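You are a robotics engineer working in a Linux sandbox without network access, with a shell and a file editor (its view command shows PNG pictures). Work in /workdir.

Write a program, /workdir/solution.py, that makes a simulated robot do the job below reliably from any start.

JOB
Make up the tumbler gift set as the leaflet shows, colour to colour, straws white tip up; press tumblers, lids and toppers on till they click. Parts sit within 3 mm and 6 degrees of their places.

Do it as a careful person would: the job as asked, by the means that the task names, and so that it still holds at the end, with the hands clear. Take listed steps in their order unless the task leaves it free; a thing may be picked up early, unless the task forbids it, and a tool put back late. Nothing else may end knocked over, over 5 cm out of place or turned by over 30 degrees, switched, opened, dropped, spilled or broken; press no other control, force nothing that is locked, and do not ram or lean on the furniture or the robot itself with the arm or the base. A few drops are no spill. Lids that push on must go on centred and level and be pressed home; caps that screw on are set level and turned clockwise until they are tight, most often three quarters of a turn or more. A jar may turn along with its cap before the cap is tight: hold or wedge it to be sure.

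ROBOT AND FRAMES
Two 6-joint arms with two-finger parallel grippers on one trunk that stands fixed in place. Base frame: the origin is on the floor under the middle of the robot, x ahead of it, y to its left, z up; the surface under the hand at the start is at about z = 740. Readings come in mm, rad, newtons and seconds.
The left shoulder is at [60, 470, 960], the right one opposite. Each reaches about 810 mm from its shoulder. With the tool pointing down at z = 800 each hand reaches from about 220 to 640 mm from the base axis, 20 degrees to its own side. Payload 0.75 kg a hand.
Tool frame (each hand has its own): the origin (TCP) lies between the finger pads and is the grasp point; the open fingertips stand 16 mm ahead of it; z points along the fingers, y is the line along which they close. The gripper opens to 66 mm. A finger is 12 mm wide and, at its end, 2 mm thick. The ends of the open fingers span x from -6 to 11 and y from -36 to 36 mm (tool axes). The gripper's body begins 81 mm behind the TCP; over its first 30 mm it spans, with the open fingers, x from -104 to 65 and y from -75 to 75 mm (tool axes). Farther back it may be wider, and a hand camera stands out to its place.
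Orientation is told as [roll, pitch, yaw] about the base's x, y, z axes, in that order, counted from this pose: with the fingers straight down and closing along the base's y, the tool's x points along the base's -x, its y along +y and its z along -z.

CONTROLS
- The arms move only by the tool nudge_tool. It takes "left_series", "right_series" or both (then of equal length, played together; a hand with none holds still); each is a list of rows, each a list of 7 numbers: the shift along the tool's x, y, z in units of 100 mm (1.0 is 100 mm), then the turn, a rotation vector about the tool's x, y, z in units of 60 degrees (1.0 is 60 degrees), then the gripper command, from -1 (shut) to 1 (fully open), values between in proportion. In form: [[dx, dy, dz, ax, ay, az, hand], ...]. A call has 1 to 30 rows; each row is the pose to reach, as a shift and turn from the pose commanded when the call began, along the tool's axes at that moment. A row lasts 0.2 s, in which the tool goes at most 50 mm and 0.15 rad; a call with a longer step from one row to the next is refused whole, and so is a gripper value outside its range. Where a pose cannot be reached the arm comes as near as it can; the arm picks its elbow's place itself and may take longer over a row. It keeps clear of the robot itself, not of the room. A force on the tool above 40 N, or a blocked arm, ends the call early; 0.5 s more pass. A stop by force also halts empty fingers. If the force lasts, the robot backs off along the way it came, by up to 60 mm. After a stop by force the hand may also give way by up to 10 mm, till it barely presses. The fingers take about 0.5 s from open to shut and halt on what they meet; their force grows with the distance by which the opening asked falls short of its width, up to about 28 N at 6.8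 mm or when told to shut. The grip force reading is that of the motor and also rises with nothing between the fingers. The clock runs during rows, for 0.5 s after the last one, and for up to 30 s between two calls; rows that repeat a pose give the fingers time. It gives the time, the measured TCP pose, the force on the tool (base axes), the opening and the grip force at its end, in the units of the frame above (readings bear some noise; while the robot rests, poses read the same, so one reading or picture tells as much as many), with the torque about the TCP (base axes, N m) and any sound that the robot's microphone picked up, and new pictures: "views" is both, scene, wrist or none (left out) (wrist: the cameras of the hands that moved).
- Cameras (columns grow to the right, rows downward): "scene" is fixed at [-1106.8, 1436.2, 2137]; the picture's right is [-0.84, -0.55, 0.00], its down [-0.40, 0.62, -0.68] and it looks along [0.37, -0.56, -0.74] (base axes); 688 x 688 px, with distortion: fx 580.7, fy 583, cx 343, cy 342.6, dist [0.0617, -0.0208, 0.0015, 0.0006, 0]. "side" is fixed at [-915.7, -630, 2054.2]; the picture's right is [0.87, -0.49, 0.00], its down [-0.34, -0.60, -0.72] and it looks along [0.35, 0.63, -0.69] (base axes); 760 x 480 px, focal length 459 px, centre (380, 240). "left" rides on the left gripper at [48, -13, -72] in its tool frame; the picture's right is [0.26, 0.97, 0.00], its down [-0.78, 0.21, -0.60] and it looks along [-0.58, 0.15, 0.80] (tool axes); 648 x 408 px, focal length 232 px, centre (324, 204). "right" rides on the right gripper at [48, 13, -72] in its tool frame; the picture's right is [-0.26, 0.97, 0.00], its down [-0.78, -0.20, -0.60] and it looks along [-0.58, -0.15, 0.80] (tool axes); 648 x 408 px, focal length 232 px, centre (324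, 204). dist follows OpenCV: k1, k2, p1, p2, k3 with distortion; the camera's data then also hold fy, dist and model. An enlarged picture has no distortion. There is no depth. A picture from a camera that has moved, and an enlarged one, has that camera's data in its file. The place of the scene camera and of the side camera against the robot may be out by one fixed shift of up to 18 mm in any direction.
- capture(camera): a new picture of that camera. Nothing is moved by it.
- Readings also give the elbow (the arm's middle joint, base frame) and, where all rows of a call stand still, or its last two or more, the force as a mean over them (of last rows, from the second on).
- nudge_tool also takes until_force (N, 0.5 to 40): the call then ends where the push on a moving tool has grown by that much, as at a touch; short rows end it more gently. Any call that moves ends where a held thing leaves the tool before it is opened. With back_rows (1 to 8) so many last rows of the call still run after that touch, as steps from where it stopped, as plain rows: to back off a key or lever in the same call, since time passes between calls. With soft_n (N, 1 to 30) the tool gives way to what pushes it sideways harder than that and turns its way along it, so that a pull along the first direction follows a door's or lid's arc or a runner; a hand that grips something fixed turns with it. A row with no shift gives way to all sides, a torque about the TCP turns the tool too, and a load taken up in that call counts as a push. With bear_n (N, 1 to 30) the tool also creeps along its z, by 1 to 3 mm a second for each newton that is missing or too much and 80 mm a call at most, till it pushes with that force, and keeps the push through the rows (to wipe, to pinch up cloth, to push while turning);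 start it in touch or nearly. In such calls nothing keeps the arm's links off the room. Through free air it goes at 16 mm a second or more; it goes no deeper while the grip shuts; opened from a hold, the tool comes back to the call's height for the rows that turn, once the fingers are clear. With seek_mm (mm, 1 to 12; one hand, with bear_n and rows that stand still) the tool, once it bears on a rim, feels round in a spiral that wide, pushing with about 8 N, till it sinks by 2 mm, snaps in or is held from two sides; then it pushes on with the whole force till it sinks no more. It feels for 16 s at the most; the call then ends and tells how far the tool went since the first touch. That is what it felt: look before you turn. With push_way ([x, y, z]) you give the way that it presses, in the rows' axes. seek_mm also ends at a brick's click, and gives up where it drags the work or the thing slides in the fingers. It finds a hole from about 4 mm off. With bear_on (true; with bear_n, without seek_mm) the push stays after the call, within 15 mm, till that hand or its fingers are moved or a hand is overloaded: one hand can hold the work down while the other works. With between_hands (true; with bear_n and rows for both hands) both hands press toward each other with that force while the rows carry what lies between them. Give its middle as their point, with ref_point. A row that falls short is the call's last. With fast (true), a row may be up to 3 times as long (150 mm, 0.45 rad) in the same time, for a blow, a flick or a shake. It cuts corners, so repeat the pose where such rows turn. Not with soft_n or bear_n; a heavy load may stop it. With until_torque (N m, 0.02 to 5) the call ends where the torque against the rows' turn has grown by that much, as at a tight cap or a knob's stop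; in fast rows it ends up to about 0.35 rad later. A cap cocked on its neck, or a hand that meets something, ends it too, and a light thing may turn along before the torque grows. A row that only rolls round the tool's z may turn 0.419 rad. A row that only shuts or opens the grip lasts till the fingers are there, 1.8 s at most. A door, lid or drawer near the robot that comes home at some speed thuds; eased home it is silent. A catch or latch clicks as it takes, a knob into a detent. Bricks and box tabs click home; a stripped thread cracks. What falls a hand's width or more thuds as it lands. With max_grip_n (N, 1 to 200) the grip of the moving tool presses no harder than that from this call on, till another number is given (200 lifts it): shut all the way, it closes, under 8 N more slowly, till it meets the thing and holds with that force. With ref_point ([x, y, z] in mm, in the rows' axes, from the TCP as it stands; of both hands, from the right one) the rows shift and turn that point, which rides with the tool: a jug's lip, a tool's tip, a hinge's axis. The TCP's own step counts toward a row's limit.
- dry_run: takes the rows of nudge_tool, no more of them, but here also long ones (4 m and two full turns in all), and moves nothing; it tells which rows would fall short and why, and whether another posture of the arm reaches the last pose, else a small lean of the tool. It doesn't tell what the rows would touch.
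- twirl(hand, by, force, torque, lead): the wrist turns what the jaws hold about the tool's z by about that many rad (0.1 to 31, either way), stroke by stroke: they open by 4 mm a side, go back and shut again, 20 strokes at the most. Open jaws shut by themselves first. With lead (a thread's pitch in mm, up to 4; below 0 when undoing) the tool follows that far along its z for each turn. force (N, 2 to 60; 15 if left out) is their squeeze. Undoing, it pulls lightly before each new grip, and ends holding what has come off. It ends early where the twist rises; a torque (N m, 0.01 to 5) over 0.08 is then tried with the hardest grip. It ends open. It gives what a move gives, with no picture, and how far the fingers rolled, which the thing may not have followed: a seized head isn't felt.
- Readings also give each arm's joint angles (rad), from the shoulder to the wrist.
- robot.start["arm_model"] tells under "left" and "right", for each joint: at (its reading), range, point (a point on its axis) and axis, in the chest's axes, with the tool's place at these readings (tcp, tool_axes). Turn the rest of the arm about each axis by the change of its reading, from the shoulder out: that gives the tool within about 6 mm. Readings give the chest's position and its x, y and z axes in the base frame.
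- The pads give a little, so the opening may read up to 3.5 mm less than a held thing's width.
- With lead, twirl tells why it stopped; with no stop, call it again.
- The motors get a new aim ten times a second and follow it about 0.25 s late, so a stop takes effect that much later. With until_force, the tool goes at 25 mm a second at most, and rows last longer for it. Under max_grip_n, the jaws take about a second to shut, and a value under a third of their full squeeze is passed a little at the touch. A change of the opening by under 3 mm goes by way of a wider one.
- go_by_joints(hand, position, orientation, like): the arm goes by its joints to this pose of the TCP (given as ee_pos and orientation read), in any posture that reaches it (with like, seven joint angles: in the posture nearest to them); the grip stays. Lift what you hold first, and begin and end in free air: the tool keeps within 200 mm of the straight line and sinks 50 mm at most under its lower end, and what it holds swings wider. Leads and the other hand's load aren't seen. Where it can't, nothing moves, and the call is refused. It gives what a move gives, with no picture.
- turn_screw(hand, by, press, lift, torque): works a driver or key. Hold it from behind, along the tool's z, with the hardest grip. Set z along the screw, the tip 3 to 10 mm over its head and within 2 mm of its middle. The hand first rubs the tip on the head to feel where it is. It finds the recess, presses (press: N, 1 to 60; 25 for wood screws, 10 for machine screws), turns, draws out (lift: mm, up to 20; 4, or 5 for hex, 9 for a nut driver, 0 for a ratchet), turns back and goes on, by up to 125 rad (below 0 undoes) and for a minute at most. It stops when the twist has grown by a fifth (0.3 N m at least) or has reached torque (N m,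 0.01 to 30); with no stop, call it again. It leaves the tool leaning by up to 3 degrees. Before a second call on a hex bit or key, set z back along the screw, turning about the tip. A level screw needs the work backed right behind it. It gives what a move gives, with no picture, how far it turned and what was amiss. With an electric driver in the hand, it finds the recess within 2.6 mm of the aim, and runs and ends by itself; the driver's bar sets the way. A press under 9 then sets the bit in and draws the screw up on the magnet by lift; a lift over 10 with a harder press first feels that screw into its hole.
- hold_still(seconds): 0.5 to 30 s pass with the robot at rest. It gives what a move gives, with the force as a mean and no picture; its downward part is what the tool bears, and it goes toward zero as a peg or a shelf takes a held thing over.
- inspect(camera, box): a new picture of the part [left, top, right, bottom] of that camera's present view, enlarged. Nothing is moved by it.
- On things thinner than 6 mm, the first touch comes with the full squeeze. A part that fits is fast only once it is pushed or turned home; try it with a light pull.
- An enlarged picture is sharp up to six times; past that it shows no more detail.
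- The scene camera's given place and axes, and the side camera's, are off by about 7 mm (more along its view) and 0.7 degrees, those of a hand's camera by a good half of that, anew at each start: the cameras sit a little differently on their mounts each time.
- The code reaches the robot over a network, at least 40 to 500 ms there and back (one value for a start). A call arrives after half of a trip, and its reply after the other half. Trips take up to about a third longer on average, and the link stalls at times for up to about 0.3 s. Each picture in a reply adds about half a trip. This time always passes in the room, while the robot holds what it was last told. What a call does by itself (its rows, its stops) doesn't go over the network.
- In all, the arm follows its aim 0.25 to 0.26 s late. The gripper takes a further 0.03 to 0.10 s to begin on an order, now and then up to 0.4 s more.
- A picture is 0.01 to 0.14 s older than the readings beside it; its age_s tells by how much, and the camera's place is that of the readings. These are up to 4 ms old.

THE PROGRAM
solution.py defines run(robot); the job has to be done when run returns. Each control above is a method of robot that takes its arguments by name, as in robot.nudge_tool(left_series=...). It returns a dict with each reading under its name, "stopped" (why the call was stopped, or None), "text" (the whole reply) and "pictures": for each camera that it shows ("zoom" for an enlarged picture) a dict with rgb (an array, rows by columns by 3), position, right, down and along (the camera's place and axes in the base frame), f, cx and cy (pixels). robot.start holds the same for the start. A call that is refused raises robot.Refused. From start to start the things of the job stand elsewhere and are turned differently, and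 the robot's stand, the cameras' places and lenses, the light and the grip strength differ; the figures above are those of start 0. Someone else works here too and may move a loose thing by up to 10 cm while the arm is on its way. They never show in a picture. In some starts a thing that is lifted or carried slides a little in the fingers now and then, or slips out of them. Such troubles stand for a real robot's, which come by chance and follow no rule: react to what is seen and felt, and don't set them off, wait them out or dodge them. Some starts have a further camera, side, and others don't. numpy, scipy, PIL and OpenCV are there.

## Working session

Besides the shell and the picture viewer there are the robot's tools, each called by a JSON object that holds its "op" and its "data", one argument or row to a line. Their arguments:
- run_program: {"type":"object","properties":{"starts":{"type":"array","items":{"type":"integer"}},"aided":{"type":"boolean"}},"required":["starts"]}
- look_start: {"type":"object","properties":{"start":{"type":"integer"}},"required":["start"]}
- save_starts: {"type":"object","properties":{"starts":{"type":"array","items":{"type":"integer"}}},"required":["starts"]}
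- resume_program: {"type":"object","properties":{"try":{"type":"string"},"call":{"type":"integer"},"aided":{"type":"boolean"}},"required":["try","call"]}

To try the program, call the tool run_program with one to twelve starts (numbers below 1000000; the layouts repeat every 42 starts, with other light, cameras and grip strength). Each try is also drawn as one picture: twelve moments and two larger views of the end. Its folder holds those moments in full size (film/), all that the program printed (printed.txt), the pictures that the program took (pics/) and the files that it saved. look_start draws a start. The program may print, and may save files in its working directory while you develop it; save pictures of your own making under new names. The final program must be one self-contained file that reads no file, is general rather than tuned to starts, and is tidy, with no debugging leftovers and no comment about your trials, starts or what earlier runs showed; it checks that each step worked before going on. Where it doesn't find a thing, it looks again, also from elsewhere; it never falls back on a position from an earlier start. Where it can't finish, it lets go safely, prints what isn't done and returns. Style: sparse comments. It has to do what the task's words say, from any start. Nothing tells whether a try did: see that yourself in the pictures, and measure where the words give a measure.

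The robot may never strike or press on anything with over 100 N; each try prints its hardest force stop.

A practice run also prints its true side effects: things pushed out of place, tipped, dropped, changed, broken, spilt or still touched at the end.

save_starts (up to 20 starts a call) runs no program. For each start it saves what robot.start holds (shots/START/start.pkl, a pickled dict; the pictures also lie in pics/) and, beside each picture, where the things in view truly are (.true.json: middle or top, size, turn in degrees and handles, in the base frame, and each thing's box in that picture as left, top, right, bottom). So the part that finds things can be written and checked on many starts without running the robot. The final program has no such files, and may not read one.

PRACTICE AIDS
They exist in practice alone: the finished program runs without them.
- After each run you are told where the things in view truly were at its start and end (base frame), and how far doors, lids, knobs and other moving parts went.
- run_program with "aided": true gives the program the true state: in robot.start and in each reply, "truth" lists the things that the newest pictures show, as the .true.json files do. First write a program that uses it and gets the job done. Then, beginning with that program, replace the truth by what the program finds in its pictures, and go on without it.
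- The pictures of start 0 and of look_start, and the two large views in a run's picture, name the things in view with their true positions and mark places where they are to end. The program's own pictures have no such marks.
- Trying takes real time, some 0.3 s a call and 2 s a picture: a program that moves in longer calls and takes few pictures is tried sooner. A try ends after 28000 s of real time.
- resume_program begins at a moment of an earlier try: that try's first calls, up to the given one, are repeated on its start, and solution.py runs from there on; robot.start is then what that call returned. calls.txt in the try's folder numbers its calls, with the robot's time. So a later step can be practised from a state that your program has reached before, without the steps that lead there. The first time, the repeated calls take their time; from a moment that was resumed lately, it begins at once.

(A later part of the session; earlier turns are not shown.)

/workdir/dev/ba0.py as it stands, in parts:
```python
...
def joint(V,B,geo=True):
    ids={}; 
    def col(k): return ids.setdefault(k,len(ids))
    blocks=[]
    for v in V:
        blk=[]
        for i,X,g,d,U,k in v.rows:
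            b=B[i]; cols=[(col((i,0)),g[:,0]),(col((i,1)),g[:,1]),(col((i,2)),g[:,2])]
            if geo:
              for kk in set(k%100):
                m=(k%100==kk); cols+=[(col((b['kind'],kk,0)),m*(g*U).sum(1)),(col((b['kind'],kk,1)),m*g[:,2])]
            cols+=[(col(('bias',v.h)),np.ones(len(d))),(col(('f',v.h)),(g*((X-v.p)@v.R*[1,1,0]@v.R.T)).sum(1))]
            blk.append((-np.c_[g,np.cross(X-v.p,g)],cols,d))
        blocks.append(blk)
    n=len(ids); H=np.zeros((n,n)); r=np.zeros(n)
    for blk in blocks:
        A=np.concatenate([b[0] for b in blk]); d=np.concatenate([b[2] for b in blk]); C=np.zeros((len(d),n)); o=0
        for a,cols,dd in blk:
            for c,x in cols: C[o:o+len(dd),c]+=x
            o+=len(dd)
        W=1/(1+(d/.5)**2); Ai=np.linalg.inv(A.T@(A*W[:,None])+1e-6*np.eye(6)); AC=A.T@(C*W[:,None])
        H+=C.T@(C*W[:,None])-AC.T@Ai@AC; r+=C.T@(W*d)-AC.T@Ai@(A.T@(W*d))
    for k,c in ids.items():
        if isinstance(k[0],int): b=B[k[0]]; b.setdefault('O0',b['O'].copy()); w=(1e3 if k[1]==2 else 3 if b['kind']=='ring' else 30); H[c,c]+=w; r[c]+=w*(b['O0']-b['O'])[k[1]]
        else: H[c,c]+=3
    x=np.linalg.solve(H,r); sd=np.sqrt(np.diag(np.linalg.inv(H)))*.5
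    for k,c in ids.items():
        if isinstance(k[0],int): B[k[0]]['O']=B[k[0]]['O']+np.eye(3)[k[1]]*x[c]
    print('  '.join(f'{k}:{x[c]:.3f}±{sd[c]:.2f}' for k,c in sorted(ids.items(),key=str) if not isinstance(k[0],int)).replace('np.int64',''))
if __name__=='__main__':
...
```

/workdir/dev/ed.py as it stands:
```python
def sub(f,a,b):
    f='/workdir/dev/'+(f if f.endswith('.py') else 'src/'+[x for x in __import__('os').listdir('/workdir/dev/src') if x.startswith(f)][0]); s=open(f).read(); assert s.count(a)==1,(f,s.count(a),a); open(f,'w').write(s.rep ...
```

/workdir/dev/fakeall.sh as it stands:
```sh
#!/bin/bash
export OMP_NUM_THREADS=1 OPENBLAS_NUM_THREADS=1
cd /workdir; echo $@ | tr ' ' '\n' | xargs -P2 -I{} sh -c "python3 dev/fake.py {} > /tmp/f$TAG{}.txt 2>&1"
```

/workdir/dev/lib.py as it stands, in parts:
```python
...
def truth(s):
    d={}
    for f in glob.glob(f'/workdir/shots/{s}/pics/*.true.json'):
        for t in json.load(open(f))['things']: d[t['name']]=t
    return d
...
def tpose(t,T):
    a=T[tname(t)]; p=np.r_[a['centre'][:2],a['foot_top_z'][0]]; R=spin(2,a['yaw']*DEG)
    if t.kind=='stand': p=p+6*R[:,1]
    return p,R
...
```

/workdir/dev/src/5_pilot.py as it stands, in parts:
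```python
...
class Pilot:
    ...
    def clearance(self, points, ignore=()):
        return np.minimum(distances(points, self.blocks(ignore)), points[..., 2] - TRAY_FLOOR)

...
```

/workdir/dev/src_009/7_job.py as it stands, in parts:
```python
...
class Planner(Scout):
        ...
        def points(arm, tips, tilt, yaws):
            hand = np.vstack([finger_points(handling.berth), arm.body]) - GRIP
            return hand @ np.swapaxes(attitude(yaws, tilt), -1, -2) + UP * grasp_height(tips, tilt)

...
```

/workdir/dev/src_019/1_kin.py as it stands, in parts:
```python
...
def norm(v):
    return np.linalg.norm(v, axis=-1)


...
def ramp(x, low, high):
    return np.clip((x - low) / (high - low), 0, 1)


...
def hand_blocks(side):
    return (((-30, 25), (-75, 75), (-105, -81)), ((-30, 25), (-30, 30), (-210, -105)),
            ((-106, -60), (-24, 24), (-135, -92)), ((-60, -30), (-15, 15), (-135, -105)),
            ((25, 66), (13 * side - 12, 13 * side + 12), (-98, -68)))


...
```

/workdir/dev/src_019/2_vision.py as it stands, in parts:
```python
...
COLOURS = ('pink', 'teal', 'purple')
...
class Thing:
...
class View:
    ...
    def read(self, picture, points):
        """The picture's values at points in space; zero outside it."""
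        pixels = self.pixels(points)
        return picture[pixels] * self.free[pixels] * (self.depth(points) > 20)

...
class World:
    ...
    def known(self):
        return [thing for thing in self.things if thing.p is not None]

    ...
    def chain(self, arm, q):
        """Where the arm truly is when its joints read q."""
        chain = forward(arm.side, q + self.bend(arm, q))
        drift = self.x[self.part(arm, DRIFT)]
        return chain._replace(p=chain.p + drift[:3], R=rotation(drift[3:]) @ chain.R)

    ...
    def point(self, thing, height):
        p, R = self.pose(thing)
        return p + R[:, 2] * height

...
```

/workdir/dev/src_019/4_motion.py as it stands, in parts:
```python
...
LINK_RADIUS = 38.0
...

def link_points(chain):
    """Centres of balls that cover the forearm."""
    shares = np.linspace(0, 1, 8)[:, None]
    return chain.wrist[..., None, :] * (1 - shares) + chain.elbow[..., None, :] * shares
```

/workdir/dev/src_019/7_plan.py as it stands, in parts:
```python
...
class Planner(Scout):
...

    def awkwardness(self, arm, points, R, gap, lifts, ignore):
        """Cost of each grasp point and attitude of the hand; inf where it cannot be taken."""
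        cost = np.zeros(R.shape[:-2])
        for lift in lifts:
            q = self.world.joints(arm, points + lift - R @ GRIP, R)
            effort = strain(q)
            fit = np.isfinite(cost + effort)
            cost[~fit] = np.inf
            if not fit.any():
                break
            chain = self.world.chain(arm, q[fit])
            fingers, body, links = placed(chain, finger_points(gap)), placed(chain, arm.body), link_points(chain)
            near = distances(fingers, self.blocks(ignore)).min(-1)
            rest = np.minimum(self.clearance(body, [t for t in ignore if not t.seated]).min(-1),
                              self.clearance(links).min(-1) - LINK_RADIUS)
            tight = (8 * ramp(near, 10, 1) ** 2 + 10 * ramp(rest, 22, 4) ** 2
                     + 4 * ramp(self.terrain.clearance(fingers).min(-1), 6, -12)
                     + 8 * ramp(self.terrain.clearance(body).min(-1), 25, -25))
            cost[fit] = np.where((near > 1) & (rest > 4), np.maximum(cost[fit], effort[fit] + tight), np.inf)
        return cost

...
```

```bash
cd /workdir && for n in 25 8 0 3; do echo "-- $n"; diff <(grep -hE "^\[[0-9]+\] \w+ \w+: |later|END|MISHAP|LIMIT" /tmp/f$n.txt | sed 's/^\[[0-9]*\]//' | cut -c1-120) <(grep -hE "^\[[0-9]+\] \w+ \w+: |later|END|MISHAP|LIMIT" /tmp/fG$n.txt | sed 's/^\[[0-9]*\]//'| cut -c1-120); done
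```

```text
-- 25
1c1
<    later pink lid 0.7 []
---
>    later pink lid 0.8 []
3c3
<    later purple lid 0.6 []
---
>    later purple lid 2.1 []
8c8
<    later pink lid 0.7 []
---
>    later pink lid 0.8 []
10c10
<    later purple lid 0.6 []
---
>    later purple lid 2.1 []
15c15
<    later pink lid 0.7 []
---
>    later pink lid 0.8 []
17c17
<    later purple lid 0.6 []
---
>    later purple lid 2.1 []
22c22
<    later pink lid 0.7 []
---
>    later pink lid 0.8 []
24c24
<    later purple lid 0.6 []
---
>    later purple lid 2.1 []
29c29
<    later pink lid 0.7 []
---
>    later pink lid 0.8 []
31c31
<    later purple lid 0.6 []
---
>    later purple lid 2.1 []
36c36
<    later pink lid 0.7 []
---
>    later pink lid 0.8 []
38c38
<    later purple lid 0.6 []
---
>    later purple lid 2.1 []
49c49
<  purple topper: right cost 7.0 tilt 50 yaw -20 h 18 axis z 1.00 skew 0 None None
---
>  purple topper: right cost 7.1 tilt 50 yaw -20 h 18 axis z 1.00 skew 0 None None
52c52
< END 25 402 665 31 []
---
> END 25 402 665 28 []
-- 8
3c3
<    later purple lid 0.3 []
---
>    later purple lid 0.6 []
10c10
<    later purple lid 0.3 []
---
>    later purple lid 0.6 []
17c17
<    later purple lid 0.3 []
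---
>    later purple lid 0.6 []
24c24
<    later purple lid 0.3 []
---
>    later purple lid 0.6 []
31c31
<    later purple lid 0.3 []
---
>    later purple lid 0.6 []
38c38
<    later purple lid 0.3 []
---
>    later purple lid 0.6 []
43,44c43,44
<  purple lid: right cost 3.5 tilt 30 yaw -30 h 17 axis z 1.00 skew 0 None None
<  teal lid: right cost 5.7 tilt 40 yaw -40 h 17 axis z 1.00 skew 0 None None
---
>  purple lid: right cost 4.0 tilt 40 yaw -50 h 17 axis z 1.00 skew 0 None None
>  teal lid: right cost 6.1 tilt 40 yaw -30 h 17 axis z 1.00 skew 0 None None
53c53
< END 8 439 738 76 []
---
> END 8 441 741 72 []
-- 0
6c6
<    later purple topper 22.0 [5.1 4.9 4.7 4.9 4.7 4.9 4.7 8.3]
---
>    later purple topper 22.4 [5.1 4.9 4.7 4.9 4.7 4.9 4.7 8.3]
44c44
<  teal lid: left cost 0.1 tilt 10 yaw -30 h 16 axis z 1.00 skew 0 None None
---
>  teal lid: left cost 0.2 tilt 20 yaw -60 h 16 axis z 1.00 skew 0 None None
54c54
< END 0 444 769 50 []
---
> END 0 444 769 42 []
-- 3
1c1
<    later pink lid 0.2 []
---
>    later pink lid 0.3 []
8c8
<    later pink lid 0.2 []
---
>    later pink lid 0.3 []
15c15
<    later pink lid 0.2 []
---
>    later pink lid 0.3 []
22c22
<    later pink lid 0.2 []
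---
>    later pink lid 0.3 []
29c29
<    later pink lid 0.2 []
---
>    later pink lid 0.3 []
36c36
<    later pink lid 0.2 []
---
>    later pink lid 0.3 []
54c54
< END 3 428 724 54 []
---
> END 3 428 727 43 []
```

```bash
cd /workdir && (time TAG=G dev/fakeall.sh 1 2 4 5 6 7 9 10 11 12 13 14 15 16 17 18 19 20 21 22 23 24 26 27 28 29) 2>&1 | grep real; grep -hE "END|MISHAP|LIMIT|Error" /tmp/fG*.txt | cut -c1-150
```

```text
Still running in the background as job /tmp/bash_jobs.1000/c7961c4f24e9 (pid 23765).
```

```bash
cd /workdir && cat /tmp/bash_jobs.1000/c7961c4f24e9/stdout; for n in $(seq 0 29); do echo -n "$n: "; grep -hE "^\[[0-9]+\] \w+ \w+: " /tmp/fG$n.txt | awk '{if ($6+0>9) printf "%s %s %s; ", $2,$3,$6}'; echo; done
```

```text
real	12m55.088s
END 0 444 769 42 []
END 1 410 706 37 []
END 10 418 706 37 []
END 11 426 712 41 []
END 12 427 741 65 []
END 13 469 807 112 []
[116] MISHAP teal lid: the teal lid is out of reach
[119] MISHAP teal lid: the teal lid is out of reach
[121] MISHAP teal lid: the teal lid is out of reach
[123] MISHAP teal lid: the teal lid is out of reach
[125] MISHAP teal lid: the teal lid is out of reach
[127] MISHAP teal lid: the teal lid is out of reach
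[129] MISHAP teal lid: the teal lid is out of reach
[131] MISHAP teal lid: the teal lid is out of reach
[133] MISHAP teal lid: the teal lid is out of reach
END 14 385 647 50 ['teal lid', 'teal straw', 'teal topper']
END 15 493 855 94 []
END 16 423 716 48 []
END 17 456 779 101 []
END 18 398 672 37 []
END 19 426 720 76 []
END 2 402 676 39 []
END 20 415 687 40 []
END 21 412 681 35 []
END 22 428 733 43 []
END 23 452 780 94 []
END 24 455 776 87 []
END 25 402 665 28 []
END 26 431 737 55 []
END 27 444 735 57 []
END 28 428 726 62 []
END 29 474 793 86 []
END 3 428 727 43 []
END 4 409 670 41 []
END 5 431 740 44 []
END 6 425 712 41 []
END 7 414 679 35 []
END 8 441 741 72 []
END 9 395 690 35 []
0: 
1: 
2: 
3: 
4: 
5: 
6: 
7: 
8: 
9: 
10: 
11: 
12: 
13: 
14: 
15: purple boot: 10.0; 
16: 
17: 
18: 
19: 
20: 
21: 
22: 
23: 
24: 
25: 
26: 
27: 
28: 
29: 
```

```bash
cd /workdir && grep -hE "lid" /tmp/f14.txt | cut -c1-170 | tail -22; echo; grep -hE "lid" /tmp/fG14.txt | cut -c1-170 | head -34; echo; grep -E "lid: |later.*lid|held cost" runs/017_start14/notes.txt | cut -c1-170 | tail -24; python3 - <<'E'
exec(open('/workdir/dev/lib.py').read())
for k,t in truth(14).items(): print(k,{a:b for a,b in t.items() if a in('middle','top','turn')})
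E
```

```text
[25]   later pink lid 0.0 []
[25]   later teal lid 11.2 [15.8 14.6 15.  15.1 14.6 15.2 14.  21.4]
[25]   later purple lid 0.0 []
[39]   later pink lid 0.0 []
[39]   later teal lid 11.2 [15.8 14.6 15.  15.1 14.6 15.2 14.  21.4]
[39]   later purple lid 0.0 []
[53]   later pink lid 0.0 []
[53]   later teal lid 11.2 [15.8 14.6 15.  15.1 14.6 15.2 14.  21.4]
[53]   later purple lid 0.0 []
[69]   later pink lid 0.0 []
[69]   later teal lid 11.2 [15.8 14.6 15.  15.1 14.6 15.2 14.  21.4]
[69]   later purple lid 0.0 []
[84]   later pink lid 0.0 []
[84]   later teal lid 11.2 [15.8 14.6 15.  15.1 14.6 15.2 14.  21.4]
[84]   later purple lid 0.0 []
[100] purple lid: left cost 0.0 tilt 10 yaw -60 h 16 axis z 1.00 skew 0 None None
[116] home? purple lid aside 0.0 high 0.0 lean 0.0 True [0. 0. 9.]
[116] teal lid: right cost 14.2 tilt 40 yaw 60 h 17 axis z 1.00 skew 0 [288. 132. 742.] None
[127] teal lid: left cost 0.2 tilt 0 yaw -60 h 15 axis z 1.00 skew 0 None None
[142] home? teal lid aside 0.0 high 0.0 lean 0.0 True [0. 0. 9.]
[142] pink lid: left cost 0.0 tilt 10 yaw -60 h 16 axis z 1.00 skew 0 None None
[157] home? pink lid aside 0.0 high 0.0 lean 0.0 True [0. 0. 9.]

[2]   later pink lid inf [ 5.5  5.3  5.2  5.4 10.7  5.7  3.9  5.4]
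[12]   later teal lid inf []
[12]   later purple lid 0.0 []
[25]   later pink lid 0.0 []
[25]   later teal lid inf []
[25]   later purple lid 0.0 []
[39]   later pink lid 0.0 []
[39]   later teal lid inf []
[39]   later purple lid 0.0 []
[53]   later pink lid 0.0 []
[53]   later teal lid inf []
[53]   later purple lid 0.0 []
[69]   later pink lid 0.0 []
[69]   later teal lid inf []
[69]   later purple lid 0.0 []
[84]   later pink lid 0.0 []
[84]   later teal lid inf []
[84]   later purple lid 0.0 []
[100] purple lid: left cost 0.0 tilt 10 yaw -60 h 16 axis z 1.00 skew 0 None None
[116] home? purple lid aside 0.0 high 0.0 lean 0.0 True [0. 0. 9.]
the teal lid is out of reach
[116] MISHAP teal lid: the teal lid is out of reach
the teal lid is out of reach
[119] MISHAP teal lid: the teal lid is out of reach
the teal lid is out of reach
[121] MISHAP teal lid: the teal lid is out of reach
the teal lid is out of reach
[123] MISHAP teal lid: the teal lid is out of reach
the teal lid is out of reach
[125] MISHAP teal lid: the teal lid is out of reach
the teal lid is out of reach
[127] MISHAP teal lid: the teal lid is out of reach
the teal lid is out of reach
[129] MISHAP teal lid: the teal lid is out of reach

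[208]   later teal lid 11.0 [14.6 15.3 16.6 14.7 15.  13.9 13.9 27.8]
[208]   later purple lid 0.3 []
[218]   held cost 0.0 tilt 10 h 109 None None None
[237]   later pink lid 0.0 []
[237]   later teal lid 11.3 [14.9 15.6 17.  15.  15.3 14.2 14.2 27.8]
[237]   later purple lid 0.3 []
[248]   held cost 0.0 tilt 10 h 109 None None None
[264] purple lid: left cost 0.3 tilt 10 yaw -60 h 16 axis z 1.00 skew 0 None None
[276]   held cost 0.0 tilt 10 h 16 None None None
[293] teal lid: right cost 13.0 tilt 40 yaw 50 h 17 axis z 1.00 skew 0 [288. 168. 742.] None
[303]   held cost 4.6 tilt 40 h 16 [288. 168. 742.] None None
[310] teal lid: left cost 0.3 tilt -0 yaw -50 h 15 axis z 1.00 skew 0 None None
[320]   held cost 0.2 tilt -0 h 15 None None None
[337] pink lid: left cost 0.0 tilt 10 yaw -60 h 16 axis z 1.00 skew 0 None None
[347]   held cost 0.0 tilt 10 h 16 None None None
[374]   held cost 0.2 tilt 30 h 152 None None None
[404]   held cost 0.3 tilt 30 h 152 None None None
[432]   held cost 4.7 tilt 64 h 156 None None None
[466]   held cost 1.5 tilt 40 h 153 None None None
[495]   held cost 2.0 tilt 8 h 16 [330. -12. 742.] None None
[514]   held cost 0.0 tilt 9 h 17 None None None
[544]   held cost 1.0 tilt -9 h 16 None None None
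[575]   held cost 2.0 tilt 9 h 15 [330. -12. 742.] None None
[597]   held cost 0.0 tilt 9 h 16 None None None
gift stand {}
pink boot {}
pink straw {}
teal boot {}
teal straw {}
purple boot {}
purple straw {}
pink skinny tumbler {}
pink straw lid {}
pink straw topper {}
teal skinny tumbler {}
teal straw lid {}
teal straw topper {}
purple skinny tumbler {}
purple straw lid {}
purple straw topper {}
```

```bash
cd /workdir && export OMP_NUM_THREADS=1 OPENBLAS_NUM_THREADS=1; cat > dev/tight.py <<'E'
import sys
exec(open('/workdir/dev/fake.py').read().split("if __name__")[0])
np.set_printoptions(precision=1,suppress=True,linewidth=200)
for n in range(30):
    T=truth(n)
    class D: pass
    P={}
    for k in COLOURS:
        for kind in ('lid','straw','topper'):
            t=Thing(kind,k,0); P[kind,k]=tpose(t,T)[0]
    s=' '.join(f"{k[:2]}:{P['lid',k][:2].round().astype(int)} d={np.sort([norm((P['lid',k]-P['straw',j])[:2]) for j in COLOURS])[:2].round().astype(int)}" for k in COLOURS)
    print(n,s,'| straws',[list(P['straw',k][:2].round().astype(int)) for k in COLOURS] if n in(14,) else '')
E
python3 dev/tight.py | sed 's/np.int64//g'; sed -n '/^\[293\]/,/^\[310\]/p' runs/017_start14/notes.txt | cut -c1-170
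```

```text
0 pi:[530  -8] d=[118 151] te:[381 -33] d=[102 108] pu:[319 113] d=[240 266] | straws 
1 pi:[ 459 -183] d=[ 58 109] te:[343  62] d=[188 222] pu:[318 152] d=[280 312] | straws 
2 pi:[298 -13] d=[263 277] te:[ 333 -385] d=[117 121] pu:[ 340 -154] d=[130 132] | straws 
3 pi:[ 522 -153] d=[ 73 114] te:[ 408 -102] d=[127 141] pu:[346 174] d=[400 410] | straws 
4 pi:[577 -22] d=[293 324] te:[ 555 -197] d=[117 163] pu:[ 461 -475] d=[157 181] | straws 
5 pi:[ 336 -226] d=[100 141] te:[411  10] d=[138 153] pu:[465 -73] d=[61 84] | straws 
6 pi:[ 537 -279] d=[ 97 150] te:[ 463 -439] d=[82 87] pu:[ 422 -249] d=[118 151] | straws 
7 pi:[ 432 -411] d=[ 91 129] te:[302 -26] d=[298 322] pu:[ 337 -489] d=[167 194] | straws 
8 pi:[351  45] d=[271 284] te:[ 475 -367] d=[147 151] pu:[ 428 -167] d=[ 59 106] | straws 
9 pi:[312 279] d=[356 362] te:[310 131] d=[208 220] pu:[411  56] d=[135 149] | straws 
10 pi:[ 660 -216] d=[130 225] te:[ 463 -153] d=[78 99] pu:[ 391 -381] d=[161 163] | straws 
11 pi:[ 691 -281] d=[167 260] te:[ 406 -505] d=[181 191] pu:[312 -89] d=[239 267] | straws 
12 pi:[ 306 -291] d=[120 173] te:[327 -74] d=[103 149] pu:[ 431 -278] d=[102 137] | straws 
13 pi:[ 495 -144] d=[ 89 102] te:[328 -36] d=[190 218] pu:[ 549 -279] d=[ 56 126] | straws 
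14 pi:[591  66] d=[201 247] te:[632 -67] d=[118 206] pu:[310  93] d=[221 252] | straws [[(435), (-126)], [(530), (-126)], [(340), (-126)]]
15 pi:[ 327 -314] d=[ 89 139] te:[310   1] d=[229 259] pu:[ 700 -248] d=[171 266] | straws 
16 pi:[564 102] d=[231 262] te:[340  -8] d=[118 151] pu:[ 464 -300] d=[176 186] | straws 
17 pi:[ 368 -311] d=[ 91 116] te:[516 -96] d=[119 145] pu:[ 419 -159] d=[63 99] | straws 
18 pi:[471 -82] d=[ 88 121] te:[ 342 -285] d=[119 123] pu:[ 377 -107] d=[ 66 107] | straws 
19 pi:[287 109] d=[323 352] te:[504 -95] d=[122 137] pu:[ 376 -310] d=[107 113] | straws 
20 pi:[ 537 -174] d=[100 154] te:[ 300 -198] d=[124 170] pu:[ 446 -162] d=[132 142] | straws 
21 pi:[575 -96] d=[234 269] te:[ 692 -380] d=[171 263] pu:[ 435 -208] d=[118 151] | straws 
22 pi:[286 147] d=[278 311] te:[ 379 -224] d=[105 113] pu:[516 -64] d=[ 64 102] | straws 
23 pi:[635 252] d=[433 448] te:[403 161] d=[335 351] pu:[516 -61] d=[116 143] | straws 
24 pi:[ 465 -145] d=[ 86 104] te:[ 377 -118] d=[114 123] pu:[313 -16] d=[212 243] | straws 
25 pi:[ 589 -201] d=[ 76 128] te:[ 525 -408] d=[138 143] pu:[ 498 -222] d=[56 98] | straws 
26 pi:[ 497 -378] d=[62 81] te:[317 -14] d=[313 334] pu:[ 479 -486] d=[166 168] | straws 
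27 pi:[ 339 -204] d=[122 155] te:[ 461 -405] d=[ 83 105] pu:[ 338 -432] d=[106 144] | straws 
28 pi:[ 520 -148] d=[ 74 107] te:[ 476 -364] d=[147 156] pu:[ 597 -269] d=[ 77 162] | straws 
29 pi:[ 521 -192] d=[134 159] te:[288 -71] d=[260 294] pu:[ 418 -201] d=[126 147] | straws 
[293]   look r f1120 purple tumbler 57 0.86 1 | purple lid 74 0.99 0
[293]   left est off [-0.1  0.  -0.2] lean [0.1 0. ] click ('F', [3.5, -1.9, -0.3], 0.0) 65.3 
[293] home? purple lid aside 0.1 high -0.2 lean 0.1 True [-0.   0.   8.8]
[293] teal lid: right cost 13.0 tilt 40 yaw 50 h 17 axis z 1.00 skew 0 [288. 168. 742.] None
[293]   travel left lift 0 pull 0 spare 6 ends [26. 60.]
[294]   travel right lift 90 pull 0 spare 3 ends [60.   7.2]
[296]   look r f420 teal lid 80 0.88 1
[298]   look r f387 teal lid 86 0.78 1
[298]   servo [0.8 0.3 2.2]
[300]   look r f372 teal lid 86 0.73 0
[300]   servo [ 0.9 -0.5 -1.2]
[301]   gap 53.2 ('F', [10.9, 7.2, 0.4], 31.3)
[303]   look r f232 teal lid 58 0.98 0
[303]   held cost 4.6 tilt 40 h 16 [288. 168. 742.] None None
[303]   travel right lift 180 pull 0 spare 4 ends [ 4.7 32.2]
[306]   look r f232 teal lid 57 0.98 0
[310]   look r f232 teal lid 80 0.90 1
```

```bash
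cd /workdir && export OMP_NUM_THREADS=1 OPENBLAS_NUM_THREADS=1; ls shots/14/pics; python3 dev/rep.py 017_14 raw $(grep -E "^\[(29[3-9]|30[0-3])\] +look" runs/017_start14/notes.txt | sed 's/^\[\([0-9]*\).*/\1/' | head -4)
```

```text
000_left.json
000_left.png
000_left.true.json
000_right.json
000_right.png
000_right.true.json
000_scene.json
000_scene.png
000_scene.true.json
000_side.json
000_side.png
000_side.true.json
293 [('purple tumbler', Fit(seen=57, share=np.float64(0.8596491228070176), surprise=np.float64(0.8049025541803769))), ('purple lid', Fit(seen=74, share=np.float64(0.9864864864864865), surprise=np.float64(0.23725255252270477)))]
296 [('teal lid', Fit(seen=80, share=np.float64(0.875), surprise=np.float64(0.538086763530876)))]
298 [('teal lid', Fit(seen=86, share=np.float64(0.7790697674418605), surprise=np.float64(0.6411417662055093)))]
300 [('teal lid', Fit(seen=86, share=np.float64(0.7325581395348837), surprise=np.float64(0.25450968119050327)))]
```

```bash
cd /workdir && cp dev/src_019/5_pilot.py dev/src/5_pilot.py && python3 - <<'E'
exec(open('/workdir/dev/ed.py').read())
sub('5','''def link_points(chain):''','''def from_hand(side, chain, points):
    """Distance of the hand's blocks from the nearest of the points."""
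    local = ((points - chain.p[..., None, :]) @ chain.R)[..., None, :]
    low, high = np.transpose(hand_blocks(side), (2, 0, 1))
    return norm(np.maximum(np.maximum(low - local, local - high), 0)).min((-1, -2), initial=np.inf)


def link_points(chain):''') if 'def link_points' in open('/workdir/dev/src/5_pilot.py').read() else None
E
grep -n "def link_points" dev/src/*.py; grep -n "def from_hand" dev/src/*.py; grep -n "def point" -A6 dev/src/2_vision.py; grep -n "def known" -A4 dev/src/2_vision.py;  grep -n "def stands" -A4 dev/src/2_vision.py; tail -12 dev/src/4_motion.py
```

```text
dev/src/4_motion.py:191:def link_points(chain):
320:    def point(self, thing, height):
321-        p, R = self.pose(thing)
322-        return p + R[:, 2] * height
323-
324-    def grasped(self, thing):
325-        """How far up its axis a held part has the grasp point."""
326-        p, R = self.local(thing)
277:    def known(self):
278-        return [thing for thing in self.things if thing.p is not None]
279-
280-    def part(self, arm, which):
281-        start = self.arms.index(arm) * len(ARM_SPREAD)
329:    def stands(self, thing):
330-        return self.pose(thing)[1][2, 2] > np.cos(15 * DEG)
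331-
332-    def solid(self, thing, margin=0.0):
333-        """Points whose convex hull holds the thing."""


def placed(chain, points):
    return chain.p[..., None, :] + points @ np.swapaxes(chain.R, -1, -2)


def link_points(chain):
    """Centres of balls that cover the forearm."""
    shares = np.linspace(0, 1, 8)[:, None]
    return chain.wrist[..., None, :] * (1 - shares) + chain.elbow[..., None, :] * shares
```

```bash
cd /workdir && python3 - <<'E'
exec(open('/workdir/dev/ed.py').read())
sub('4','''def link_points(chain):''','''def from_hand(side, chain, points):
    """Distance of the hand's blocks from the nearest of the points."""
    local = ((points - chain.p[..., None, :]) @ chain.R)[..., None, :]
    low, high = np.transpose(hand_blocks(side), (2, 0, 1))
    return norm(np.maximum(np.maximum(low - local, local - high), 0)).min((-1, -2), initial=np.inf)


def link_points(chain):''')
sub('7','''    def awkwardness(self, arm, points, R, gap, lifts, ignore):
        """Cost of each grasp point and attitude of the hand; inf where it cannot be taken."""
        cost = np.zeros(R.shape[:-2])
''','''    def stalks(self, ignore):
        """Points along the straws, which are thin enough to pass between the points that stand for a hand."""
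        straws = [thing for thing in self.world.known()
                  if thing.kind == 'straw' and not thing.holder and thing not in ignore]
        return np.reshape([self.world.point(straw, z) for straw in straws
                           for z in np.linspace(4, straw.height - 4, 16)], (-1, 3))

    def awkwardness(self, arm, points, R, gap, lifts, ignore):
        """Cost of each grasp point and attitude of the hand; inf where it cannot be taken."""
        cost, loose = np.zeros(R.shape[:-2]), [thing for thing in ignore if not thing.seated]
''')
sub('7','''            rest = np.minimum(self.clearance(body, [t for t in ignore if not t.seated]).min(-1),
                              self.clearance(links).min(-1) - LINK_RADIUS)
            tight = (8 * ramp(near, 10, 1) ** 2 + 10 * ramp(rest, 22, 4) ** 2
''','''            rest = np.min([self.clearance(body, loose).min(-1), self.clearance(links).min(-1) - LINK_RADIUS,
                           from_hand(arm.side, chain, self.stalks(loose)) - 4], 0)
            tight = (8 * ramp(near, 10, 1) ** 2 + 10 * ramp(rest, 22, 4) ** 2 + 40 * ramp(rest, 4, -3)
''')
sub('7','(near > 1) & (rest > 4)','(near > 1) & (rest > -3)')
E
(time TAG=H dev/fakeall.sh 14 25 8 13 ) 2>&1 | grep real; for n in 14 25 8 13; do echo "-- $n"; grep -hE "END|MISHAP|LIMIT|Error" /tmp/fH$n.txt;  grep -hE "lid: " /tmp/fH$n.txt | cut -c1-120; done
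```

```text
real	2m36.967s
-- 14
END 14 461 795 63 []
[100] purple lid: left cost 0.0 tilt 10 yaw -60 h 16 axis z 1.00 skew 0 None None
[116] teal lid: right cost 15.6 tilt 40 yaw 60 h 17 axis z 1.00 skew 0 [288. 132. 742.] None
[127] teal lid: left cost 0.2 tilt 0 yaw -60 h 15 axis z 1.00 skew 0 None None
[142] pink lid: left cost 0.0 tilt 10 yaw -60 h 16 axis z 1.00 skew 0 None None
-- 25
END 25 402 665 33 []
[96] purple lid: right cost 6.6 tilt 50 yaw -40 h 18 axis z 1.00 skew 0 None None
[112] teal lid: right cost 3.1 tilt 30 yaw -40 h 17 axis z 1.00 skew 0 None None
[128] pink lid: right cost 0.8 tilt 20 yaw -30 h 16 axis z 1.00 skew 0 None None
-- 8
END 8 439 738 74 []
[101] purple lid: right cost 3.5 tilt 30 yaw -30 h 17 axis z 1.00 skew 0 None None
[116] teal lid: right cost 5.7 tilt 40 yaw -40 h 17 axis z 1.00 skew 0 None None
[132] pink lid: left cost 0.0 tilt 10 yaw -60 h 16 axis z 1.00 skew 0 None None
-- 13
END 13 467 800 93 []
[90] purple lid: right cost 5.5 tilt 30 yaw 50 h 17 axis z 1.00 skew 0 None None
[105] teal lid: left cost 0.3 tilt 20 yaw -70 h 16 axis z 1.00 skew 0 None None
[120] pink lid: right cost 2.3 tilt 0 yaw 60 h 15 axis z 1.00 skew 0 [342.  24. 742.] None
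[130] pink lid: left cost 0.0 tilt 10 yaw -60 h 16 axis z 1.00 skew 0 None None
```

```bash
cd /workdir && cat dev/build.sh && dev/build.sh dev/m1.py && python3 -c "import ast;ast.parse(open('solution.py').read())" && wc -l solution.py && cat dev/m1.py
```

```text
#!/bin/bash
cd /workdir; cat dev/src/*.py dev/dbg.py $@ > solution.py; python3 -c "import ast;ast.parse(open('solution.py').read())"
2566 solution.py
def run(robot):
    import traceback
    job=Job(Spy(robot))
    try:
        job.assemble(); job.withdraw()
    except Exception: traceback.print_exc(); DBG.note(traceback.format_exc())
    finally:
        print('not done:',[str(t) for t in job.parts.values() if not t.seated]); DBG.save()
```

{"op": "run_program", "data": {
  "starts": [854,865,853,841,848,845,862,857]
}}

```text
start 854: the program ran to its end; ended at 1230 s after 617 calls; force stops 0; side effects: none; picture: runs/020_start854/film.png
truly, at the start (base frame, mm): gift stand middle [475.0, 200.0, 755.0], turned -90.0 degrees; pink boot middle [430.0, 448.0, 757.0], turned -150.0 degrees; pink straw middle [435.0, -126.0, 826.0], turned -90.0 degrees; teal boot middle [582.0, 264.0, 753.0], turned -84.0 degrees; teal straw middle [530.0, -126.0, 826.0], turned -90.0 degrees; purple boot middle [318.0, 274.0, 753.0], turned 172.0 degrees; purple straw middle [340.0, -126.0, 826.0], turned -90.0 degrees; pink skinny tumbler middle [477.0, 588.0, 805.0], turned -139.0 degrees; pink straw lid middle [591.0, 66.0, 749.0], turned -58.0 degrees; pink straw topper middle [574.0, -196.0, 752.0], turned -47.0 degrees; teal skinny tumbler middle [542.0, 441.0, 809.0], turned -44.0 degrees; teal straw lid middle [632.0, -67.0, 749.0], turned -160.0 degrees; teal straw topper middle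 [382.0, 165.0, 752.0], turned -157.0 degrees; purple skinny tumbler middle [358.0, 595.0, 805.0], turned -24.0 degrees; purple straw lid middle [310.0, 93.0, 749.0], turned -15.0 degrees; purple straw topper middle [433.0, -197.0, 752.0], turned -85.0 degrees
truly, at the end (base frame, mm): gift stand middle [475.0, 200.0, 755.0], turned -90.0 degrees; pink boot middle [482.0, 286.0, 775.0], turned 150.0 degrees; pink straw middle [482.0, 286.0, 861.0], turned -31.0 degrees; teal boot middle [481.0, 200.0, 775.0], turned -74.0 degrees; teal straw middle [481.0, 199.0, 861.0], turned 10.0 degrees; purple boot middle [480.0, 115.0, 775.0], turned 173.0 degrees; purple straw middle [480.0, 114.0, 861.0], turned -70.0 degrees; pink skinny tumbler middle [482.0, 286.0, 831.0], turned -178.0 degrees; pink straw lid middle [482.0, 286.0, 897.0], turned -64.0 degrees; pink straw topper middle [482.0, 286.0, 946.0], turned 24.0 degrees; teal skinny tumbler middle [481.0, 200.0, 831.0], turned -74.0 degrees; teal straw lid middle [481.0, 200.0, 897.0], turned -91.0 degrees; teal straw topper middle [481.0, 200.0, 946.0], turned 3.0 degrees; purple skinny tumbler middle [480.0, 115.0, 831.0], turned -85.0 degrees; purple straw lid middle [480.0, 115.0, 897.0], turned 5.0 degrees; purple straw topper middle [480.0, 114.0, 946.0], turned -35.0 degrees
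the pink lid is not where it was
not done: []
calls 617 wall 1710 sim 1229.5

start 865: the program ran to its end; ended at 1130 s after 526 calls; force stops 0; side effects: none; picture: runs/020_start865/film.png
truly, at the start (base frame, mm): gift stand middle [508.0, 14.0, 755.0], turned 0.0 degrees; pink boot middle [493.0, 148.0, 753.0], turned 81.0 degrees; pink straw middle [485.0, -276.0, 826.0], turned -90.0 degrees; teal boot middle [364.0, 160.0, 753.0], turned 82.0 degrees; teal straw middle [580.0, -276.0, 826.0], turned -90.0 degrees; purple boot middle [762.0, 379.0, 753.0], turned 132.0 degrees; purple straw middle [390.0, -276.0, 826.0], turned -90.0 degrees; pink skinny tumbler middle [545.0, 341.0, 809.0], turned -145.0 degrees; pink straw lid middle [589.0, -201.0, 753.0], turned -141.0 degrees; pink straw topper middle [334.0, -6.0, 752.0], turned 11.0 degrees; teal skinny tumbler middle [447.0, 360.0, 809.0], turned 167.0 degrees; teal straw lid middle [525.0, -408.0, 749.0], turned 172.0 degrees; teal straw topper middle [445.0, -74.0, 752.0], turned -154.0 degrees; purple skinny tumbler middle [502.0, 446.0, 805.0], turned -176.0 degrees; purple straw lid middle [498.0, -222.0, 753.0], turned -69.0 degrees; purple straw topper middle [610.0, -280.0, 756.0], turned -2.0 degrees
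truly, at the end (base frame, mm): gift stand middle [508.0, 14.0, 755.0], turned 0.0 degrees; pink boot middle [423.0, 22.0, 775.0], turned 73.0 degrees; pink straw middle [423.0, 21.0, 861.0], turned -31.0 degrees; teal boot middle [508.0, 20.0, 775.0], turned 42.0 degrees; teal straw middle [508.0, 20.0, 861.0], turned 0.0 degrees; purple boot middle [595.0, 19.0, 775.0], turned 132.0 degrees; purple straw middle [596.0, 19.0, 861.0], turned 39.0 degrees; pink skinny tumbler middle [423.0, 22.0, 831.0], turned 176.0 degrees; pink straw lid middle [423.0, 22.0, 897.0], turned -61.0 degrees; pink straw topper middle [423.0, 21.0, 946.0], turned 0.0 degrees; teal skinny tumbler middle [508.0, 20.0, 831.0], turned 138.0 degrees; teal straw lid middle [508.0, 20.0, 897.0], turned -97.0 degrees; teal straw topper middle [508.0, 20.0, 946.0], turned 146.0 degrees; purple skinny tumbler middle [595.0, 19.0, 831.0], turned -156.0 degrees; purple straw lid middle [595.0, 19.0, 897.0], turned 11.0 degrees; purple straw topper middle [596.0, 19.0, 946.0], turned 58.0 degrees
not done: []
calls 526 wall 1516 sim 1129.8

start 853: the program ran to its end; ended at 1231 s after 618 calls; force stops 0; side effects: none; picture: runs/020_start853/film.png
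truly, at the start (base frame, mm): gift stand middle [523.0, 99.0, 755.0], turned -112.0 degrees; pink boot middle [352.0, 324.0, 757.0], turned 140.0 degrees; pink straw middle [435.0, -226.0, 826.0], turned -90.0 degrees; teal boot middle [512.0, 312.0, 757.0], turned 93.0 degrees; teal straw middle [530.0, -226.0, 826.0], turned -90.0 degrees; purple boot middle [638.0, 418.0, 753.0], turned 165.0 degrees; purple straw middle [340.0, -226.0, 826.0], turned -90.0 degrees; pink skinny tumbler middle [322.0, 508.0, 805.0], turned -176.0 degrees; pink straw lid middle [495.0, -144.0, 753.0], turned -68.0 degrees; pink straw topper middle [715.0, -266.0, 752.0], turned -71.0 degrees; teal skinny tumbler middle [360.0, 161.0, 805.0], turned 134.0 degrees; teal straw lid middle [328.0, -36.0, 749.0], turned 47.0 degrees; teal straw topper middle [345.0, -297.0, 752.0], turned -166.0 degrees; purple skinny tumbler middle [422.0, 509.0, 805.0], turned -131.0 degrees; purple straw lid middle [549.0, -279.0, 751.0], turned -93.0 degrees; purple straw topper middle [469.0, -300.0, 752.0], turned 30.0 degrees
truly, at the end (base frame, mm): gift stand middle [523.0, 99.0, 755.0], turned -112.0 degrees; pink boot middle [561.0, 177.0, 775.0], turned 121.0 degrees; pink straw middle [561.0, 176.0, 861.0], turned 151.0 degrees; teal boot middle [529.0, 97.0, 775.0], turned 72.0 degrees; teal straw middle [529.0, 97.0, 861.0], turned 120.0 degrees; purple boot middle [497.0, 16.0, 775.0], turned 127.0 degrees; purple straw middle [497.0, 16.0, 861.0], turned -49.0 degrees; pink skinny tumbler middle [561.0, 177.0, 831.0], turned 134.0 degrees; pink straw lid middle [561.0, 177.0, 897.0], turned -38.0 degrees; pink straw topper middle [561.0, 177.0, 946.0], turned -2.0 degrees;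 teal skinny tumbler middle [529.0, 97.0, 831.0], turned 143.0 degrees; teal straw lid middle [529.0, 97.0, 897.0], turned 66.0 degrees; teal straw topper middle [529.0, 97.0, 946.0], turned -136.0 degrees; purple skinny tumbler middle [497.0, 16.0, 831.0], turned -152.0 degrees; purple straw lid middle [497.0, 16.0, 897.0], turned -103.0 degrees; purple straw topper middle [497.0, 16.0, 946.0], turned 110.0 degrees
not done: []
calls 618 wall 1746 sim 1231.3

start 841: the program ran to its end; ended at 1089 s after 527 calls; force stops 0; side effects: none; picture: runs/020_start841/film.png
truly, at the start (base frame, mm): gift stand middle [527.0, 191.0, 755.0], turned 85.0 degrees; pink boot middle [442.0, 460.0, 757.0], turned 27.0 degrees; pink straw middle [462.0, -125.0, 826.0], turned -90.0 degrees; teal boot middle [537.0, 393.0, 757.0], turned -91.0 degrees; teal straw middle [557.0, -126.0, 826.0], turned -90.0 degrees; purple boot middle [621.0, 533.0, 753.0], turned 168.0 degrees; purple straw middle [367.0, -124.0, 826.0], turned -90.0 degrees; pink skinny tumbler middle [330.0, 495.0, 809.0], turned -36.0 degrees; pink straw lid middle [459.0, -183.0, 749.0], turned -141.0 degrees; pink straw topper middle [388.0, -19.0, 756.0], turned -24.0 degrees; teal skinny tumbler middle [332.0, 273.0, 805.0], turned 153.0 degrees; teal straw lid middle [343.0, 62.0, 751.0], turned 104.0 degrees; teal straw topper middle [407.0, -90.0, 756.0], turned -170.0 degrees; purple skinny tumbler middle [420.0, 594.0, 805.0], turned -180.0 degrees; purple straw lid middle [318.0, 152.0, 749.0], turned -165.0 degrees; purple straw topper middle [473.0, 8.0, 756.0], turned -41.0 degrees
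truly, at the end (base frame, mm): gift stand middle [527.0, 191.0, 755.0], turned 85.0 degrees; pink boot middle [515.0, 105.0, 775.0], turned -23.0 degrees; pink straw middle [515.0, 104.0, 861.0], turned -93.0 degrees; teal boot middle [522.0, 192.0, 775.0], turned -112.0 degrees; teal straw middle [522.0, 193.0, 861.0], turned 99.0 degrees; purple boot middle [529.0, 277.0, 775.0], turned 138.0 degrees; purple straw middle [528.0, 277.0, 861.0], turned -48.0 degrees; pink skinny tumbler middle [515.0, 105.0, 831.0], turned -76.0 degrees; pink straw lid middle [515.0, 105.0, 897.0], turned 147.0 degrees; pink straw topper middle [515.0, 104.0, 946.0], turned -4.0 degrees; teal skinny tumbler middle [522.0, 192.0, 831.0], turned 163.0 degrees; teal straw lid middle [522.0, 192.0, 897.0], turned 135.0 degrees; teal straw topper middle [522.0, 192.0, 946.0], turned -140.0 degrees; purple skinny tumbler middle [529.0, 277.0, 831.0], turned 130.0 degrees; purple straw lid middle [529.0, 277.0, 897.0], turned -135.0 degrees; purple straw topper middle [528.0, 277.0, 946.0], turned -60.0 degrees
not done: []
calls 527 wall 1530 sim 1088.7

start 848: the program ran to its end; ended at 1289 s after 573 calls; force stops 0; side effects: none; picture: runs/020_start848/film.png
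truly, at the start (base frame, mm): gift stand middle [483.0, 95.0, 755.0], turned -92.0 degrees; pink boot middle [357.0, 154.0, 753.0], turned 133.0 degrees; pink straw middle [435.0, -226.0, 826.0], turned -90.0 degrees; teal boot middle [413.0, 345.0, 757.0], turned -134.0 degrees; teal straw middle [530.0, -226.0, 826.0], turned -90.0 degrees; purple boot middle [362.0, 496.0, 753.0], turned 170.0 degrees; purple straw middle [340.0, -226.0, 826.0], turned -90.0 degrees; pink skinny tumbler middle [590.0, 224.0, 805.0], turned -171.0 degrees; pink straw lid middle [351.0, 45.0, 749.0], turned 57.0 degrees; pink straw topper middle [630.0, -281.0, 752.0], turned 66.0 degrees; teal skinny tumbler middle [325.0, 324.0, 809.0], turned -77.0 degrees; teal straw lid middle [475.0, -367.0, 749.0], turned 10.0 degrees; teal straw topper middle [373.0, -40.0, 752.0], turned 146.0 degrees; purple skinny tumbler middle [516.0, 415.0, 809.0], turned -30.0 degrees; purple straw lid middle [428.0, -167.0, 753.0], turned 75.0 degrees; purple straw topper middle [581.0, 48.0, 752.0], turned 60.0 degrees
truly, at the end (base frame, mm): gift stand middle [483.0, 95.0, 755.0], turned -92.0 degrees; pink boot middle [493.0, 180.0, 775.0], turned 151.0 degrees; pink straw middle [492.0, 181.0, 861.0], turned -80.0 degrees; teal boot middle [489.0, 94.0, 775.0], turned 177.0 degrees; teal straw middle [488.0, 94.0, 861.0], turned -180.0 degrees; purple boot middle [487.0, 9.0, 775.0], turned -172.0 degrees; purple straw middle [488.0, 9.0, 861.0], turned -120.0 degrees; pink skinny tumbler middle [493.0, 180.0, 831.0], turned -171.0 degrees; pink straw lid middle [493.0, 180.0, 897.0], turned 86.0 degrees; pink straw topper middle [493.0, 180.0, 946.0], turned 136.0 degrees; teal skinny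 tumbler middle [489.0, 94.0, 831.0], turned -90.0 degrees; teal straw lid middle [489.0, 94.0, 897.0], turned 96.0 degrees; teal straw topper middle [488.0, 94.0, 946.0], turned 176.0 degrees; purple skinny tumbler middle [487.0, 9.0, 831.0], turned -71.0 degrees; purple straw lid middle [487.0, 9.0, 897.0], turned 155.0 degrees; purple straw topper middle [487.0, 10.0, 946.0], turned 30.0 degrees
the teal boot is not where it was
not done: []
calls 573 wall 1735 sim 1288.6

start 845: the program ran to its end; ended at 1193 s after 569 calls; force stops 0; side effects: none; picture: runs/020_start845/film.png
truly, at the start (base frame, mm): gift stand middle [475.0, 200.0, 755.0], turned -90.0 degrees; pink boot middle [648.0, 538.0, 753.0], turned 55.0 degrees; pink straw middle [435.0, -126.0, 826.0], turned -90.0 degrees; teal boot middle [584.0, 225.0, 753.0], turned -168.0 degrees; teal straw middle [530.0, -126.0, 826.0], turned -90.0 degrees; purple boot middle [348.0, 152.0, 753.0], turned 164.0 degrees; purple straw middle [340.0, -126.0, 826.0], turned -90.0 degrees; pink skinny tumbler middle [357.0, 419.0, 809.0], turned 163.0 degrees; pink straw lid middle [336.0, -226.0, 749.0], turned -92.0 degrees; pink straw topper middle [318.0, 74.0, 752.0], turned -94.0 degrees; teal skinny tumbler middle [312.0, 320.0, 805.0], turned 146.0 degrees; teal straw lid middle [411.0, 10.0, 753.0], turned -106.0 degrees; teal straw topper middle [386.0, -132.0, 756.0], turned 162.0 degrees; purple skinny tumbler middle [433.0, 613.0, 805.0], turned 109.0 degrees; purple straw lid middle [465.0, -73.0, 753.0], turned -87.0 degrees; purple straw topper middle [495.0, -240.0, 752.0], turned -99.0 degrees
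truly, at the end (base frame, mm): gift stand middle [475.0, 200.0, 755.0], turned -90.0 degrees; pink boot middle [481.0, 285.0, 775.0], turned 25.0 degrees; pink straw middle [480.0, 285.0, 861.0], turned -82.0 degrees; teal boot middle [482.0, 200.0, 775.0], turned 142.0 degrees; teal straw middle [481.0, 200.0, 861.0], turned 11.0 degrees; purple boot middle [481.0, 115.0, 775.0], turned 175.0 degrees; purple straw middle [480.0, 114.0, 861.0], turned -60.0 degrees; pink skinny tumbler middle [481.0, 285.0, 831.0], turned -15.0 degrees; pink straw lid middle [481.0, 285.0, 897.0], turned -43.0 degrees; pink straw topper middle [481.0, 285.0, 946.0], turned -44.0 degrees; teal skinny tumbler middle [482.0, 200.0, 831.0], turned 146.0 degrees; teal straw lid middle [482.0, 200.0, 897.0], turned -96.0 degrees; teal straw topper middle [481.0, 200.0, 946.0], turned 171.0 degrees; purple skinny tumbler middle [481.0, 115.0, 831.0], turned 48.0 degrees; purple straw lid middle [481.0, 115.0, 897.0], turned -86.0 degrees; purple straw topper middle [481.0, 115.0, 946.0], turned -89.0 degrees
the pink tumbler has shifted in the fingers
the left arm was stopped: stopped in row 11 (left hand): the held thing left the tool; the commanded pose is now the measured one
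not done: []
calls 569 wall 1618 sim 1192.8

start 862: the program ran to its end; ended at 1024 s after 536 calls; force stops 0; side effects: none; picture: runs/020_start862/film.png
truly, at the start (base frame, mm): gift stand middle [475.0, 200.0, 755.0], turned -90.0 degrees; pink boot middle [349.0, 235.0, 753.0], turned -115.0 degrees; pink straw middle [435.0, -126.0, 826.0], turned -90.0 degrees; teal boot middle [580.0, 206.0, 753.0], turned 7.0 degrees; teal straw middle [530.0, -126.0, 826.0], turned -90.0 degrees; purple boot middle [383.0, 416.0, 757.0], turned -70.0 degrees; purple straw middle [340.0, -126.0, 826.0], turned -90.0 degrees; pink skinny tumbler middle [542.0, 612.0, 805.0], turned 117.0 degrees; pink straw lid middle [286.0, 147.0, 749.0], turned 78.0 degrees; pink straw topper middle [494.0, -222.0, 752.0], turned -14.0 degrees; teal skinny tumbler middle [583.0, 296.0, 805.0], turned 5.0 degrees; teal straw lid middle [379.0, -224.0, 749.0], turned 37.0 degrees; teal straw topper middle [393.0, -82.0, 756.0], turned -67.0 degrees; purple skinny tumbler middle [518.0, 402.0, 809.0], turned -107.0 degrees; purple straw lid middle [516.0, -64.0, 753.0], turned 91.0 degrees; purple straw topper middle [336.0, 71.0, 752.0], turned 73.0 degrees
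truly, at the end (base frame, mm): gift stand middle [475.0, 200.0, 755.0], turned -90.0 degrees; pink boot middle [481.0, 285.0, 775.0], turned -144.0 degrees; pink straw middle [480.0, 285.0, 861.0], turned -27.0 degrees; teal boot middle [481.0, 200.0, 775.0], turned -32.0 degrees; teal straw middle [481.0, 200.0, 861.0], turned 9.0 degrees; purple boot middle [481.0, 114.0, 775.0], turned -69.0 degrees; purple straw middle [480.0, 114.0, 861.0], turned -68.0 degrees; pink skinny tumbler middle [481.0, 285.0, 831.0], turned 31.0 degrees; pink straw lid middle [481.0, 285.0, 897.0], turned 109.0 degrees; pink straw topper middle [480.0, 285.0, 946.0], turned 67.0 degrees; teal skinny tumbler middle [481.0, 200.0, 831.0], turned -5.0 degrees; teal straw lid middle [481.0, 200.0, 897.0], turned 104.0 degrees; teal straw topper middle [481.0, 200.0, 946.0], turned -37.0 degrees; purple skinny tumbler middle [481.0, 114.0, 831.0], turned -143.0 degrees; purple straw lid middle [481.0, 114.0, 897.0], turned 125.0 degrees; purple straw topper middle [480.0, 114.0, 946.0], turned 93.0 degrees
not done: []
calls 536 wall 1451 sim 1023.5

start 857: the program ran to its end; ended at 1250 s after 610 calls; force stops 0; side effects: none; picture: runs/020_start857/film.png
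truly, at the start (base frame, mm): gift stand middle [529.0, 104.0, 755.0], turned -88.0 degrees; pink boot middle [422.0, 355.0, 757.0], turned 85.0 degrees; pink straw middle [439.0, -219.0, 826.0], turned -87.0 degrees; teal boot middle [522.0, 355.0, 757.0], turned 84.0 degrees; teal straw middle [533.0, -214.0, 826.0], turned -87.0 degrees; purple boot middle [334.0, 391.0, 757.0], turned -7.0 degrees; purple straw middle [344.0, -223.0, 826.0], turned -87.0 degrees; pink skinny tumbler middle [584.0, 488.0, 805.0], turned -23.0 degrees; pink straw lid middle [368.0, -311.0, 749.0], turned -90.0 degrees; pink straw topper middle [307.0, 80.0, 752.0], turned -134.0 degrees; teal skinny tumbler middle [327.0, 210.0, 805.0], turned 76.0 degrees; teal straw lid middle [516.0, -96.0, 753.0], turned -150.0 degrees; teal straw topper middle [380.0, -10.0, 752.0], turned 85.0 degrees; purple skinny tumbler middle [407.0, 517.0, 805.0], turned 1.0 degrees; purple straw lid middle [419.0, -159.0, 753.0], turned 99.0 degrees; purple straw topper middle [369.0, -397.0, 752.0], turned 106.0 degrees
truly, at the end (base frame, mm): gift stand middle [529.0, 104.0, 755.0], turned -88.0 degrees; pink boot middle [533.0, 190.0, 775.0], turned 95.0 degrees; pink straw middle [532.0, 191.0, 861.0], turned -76.0 degrees; teal boot middle [536.0, 103.0, 775.0], turned 54.0 degrees; teal straw middle [535.0, 104.0, 861.0], turned -57.0 degrees; purple boot middle [539.0, 18.0, 775.0], turned 84.0 degrees; purple straw middle [539.0, 18.0, 861.0], turned -175.0 degrees; pink skinny tumbler middle [533.0, 190.0, 831.0], turned -123.0 degrees; pink straw lid middle [533.0, 190.0, 897.0], turned 18.0 degrees; pink straw topper middle [533.0, 190.0, 946.0], turned -107.0 degrees; teal skinny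 tumbler middle [536.0, 103.0, 831.0], turned 95.0 degrees; teal straw lid middle [536.0, 103.0, 897.0], turned -83.0 degrees; teal straw topper middle [535.0, 104.0, 946.0], turned 105.0 degrees; purple skinny tumbler middle [539.0, 18.0, 831.0], turned -10.0 degrees; purple straw lid middle [539.0, 18.0, 897.0], turned -173.0 degrees; purple straw topper middle [539.0, 18.0, 946.0], turned -115.0 degrees
the purple boot is not where it was
not done: []
calls 610 wall 1769 sim 1249.6
```

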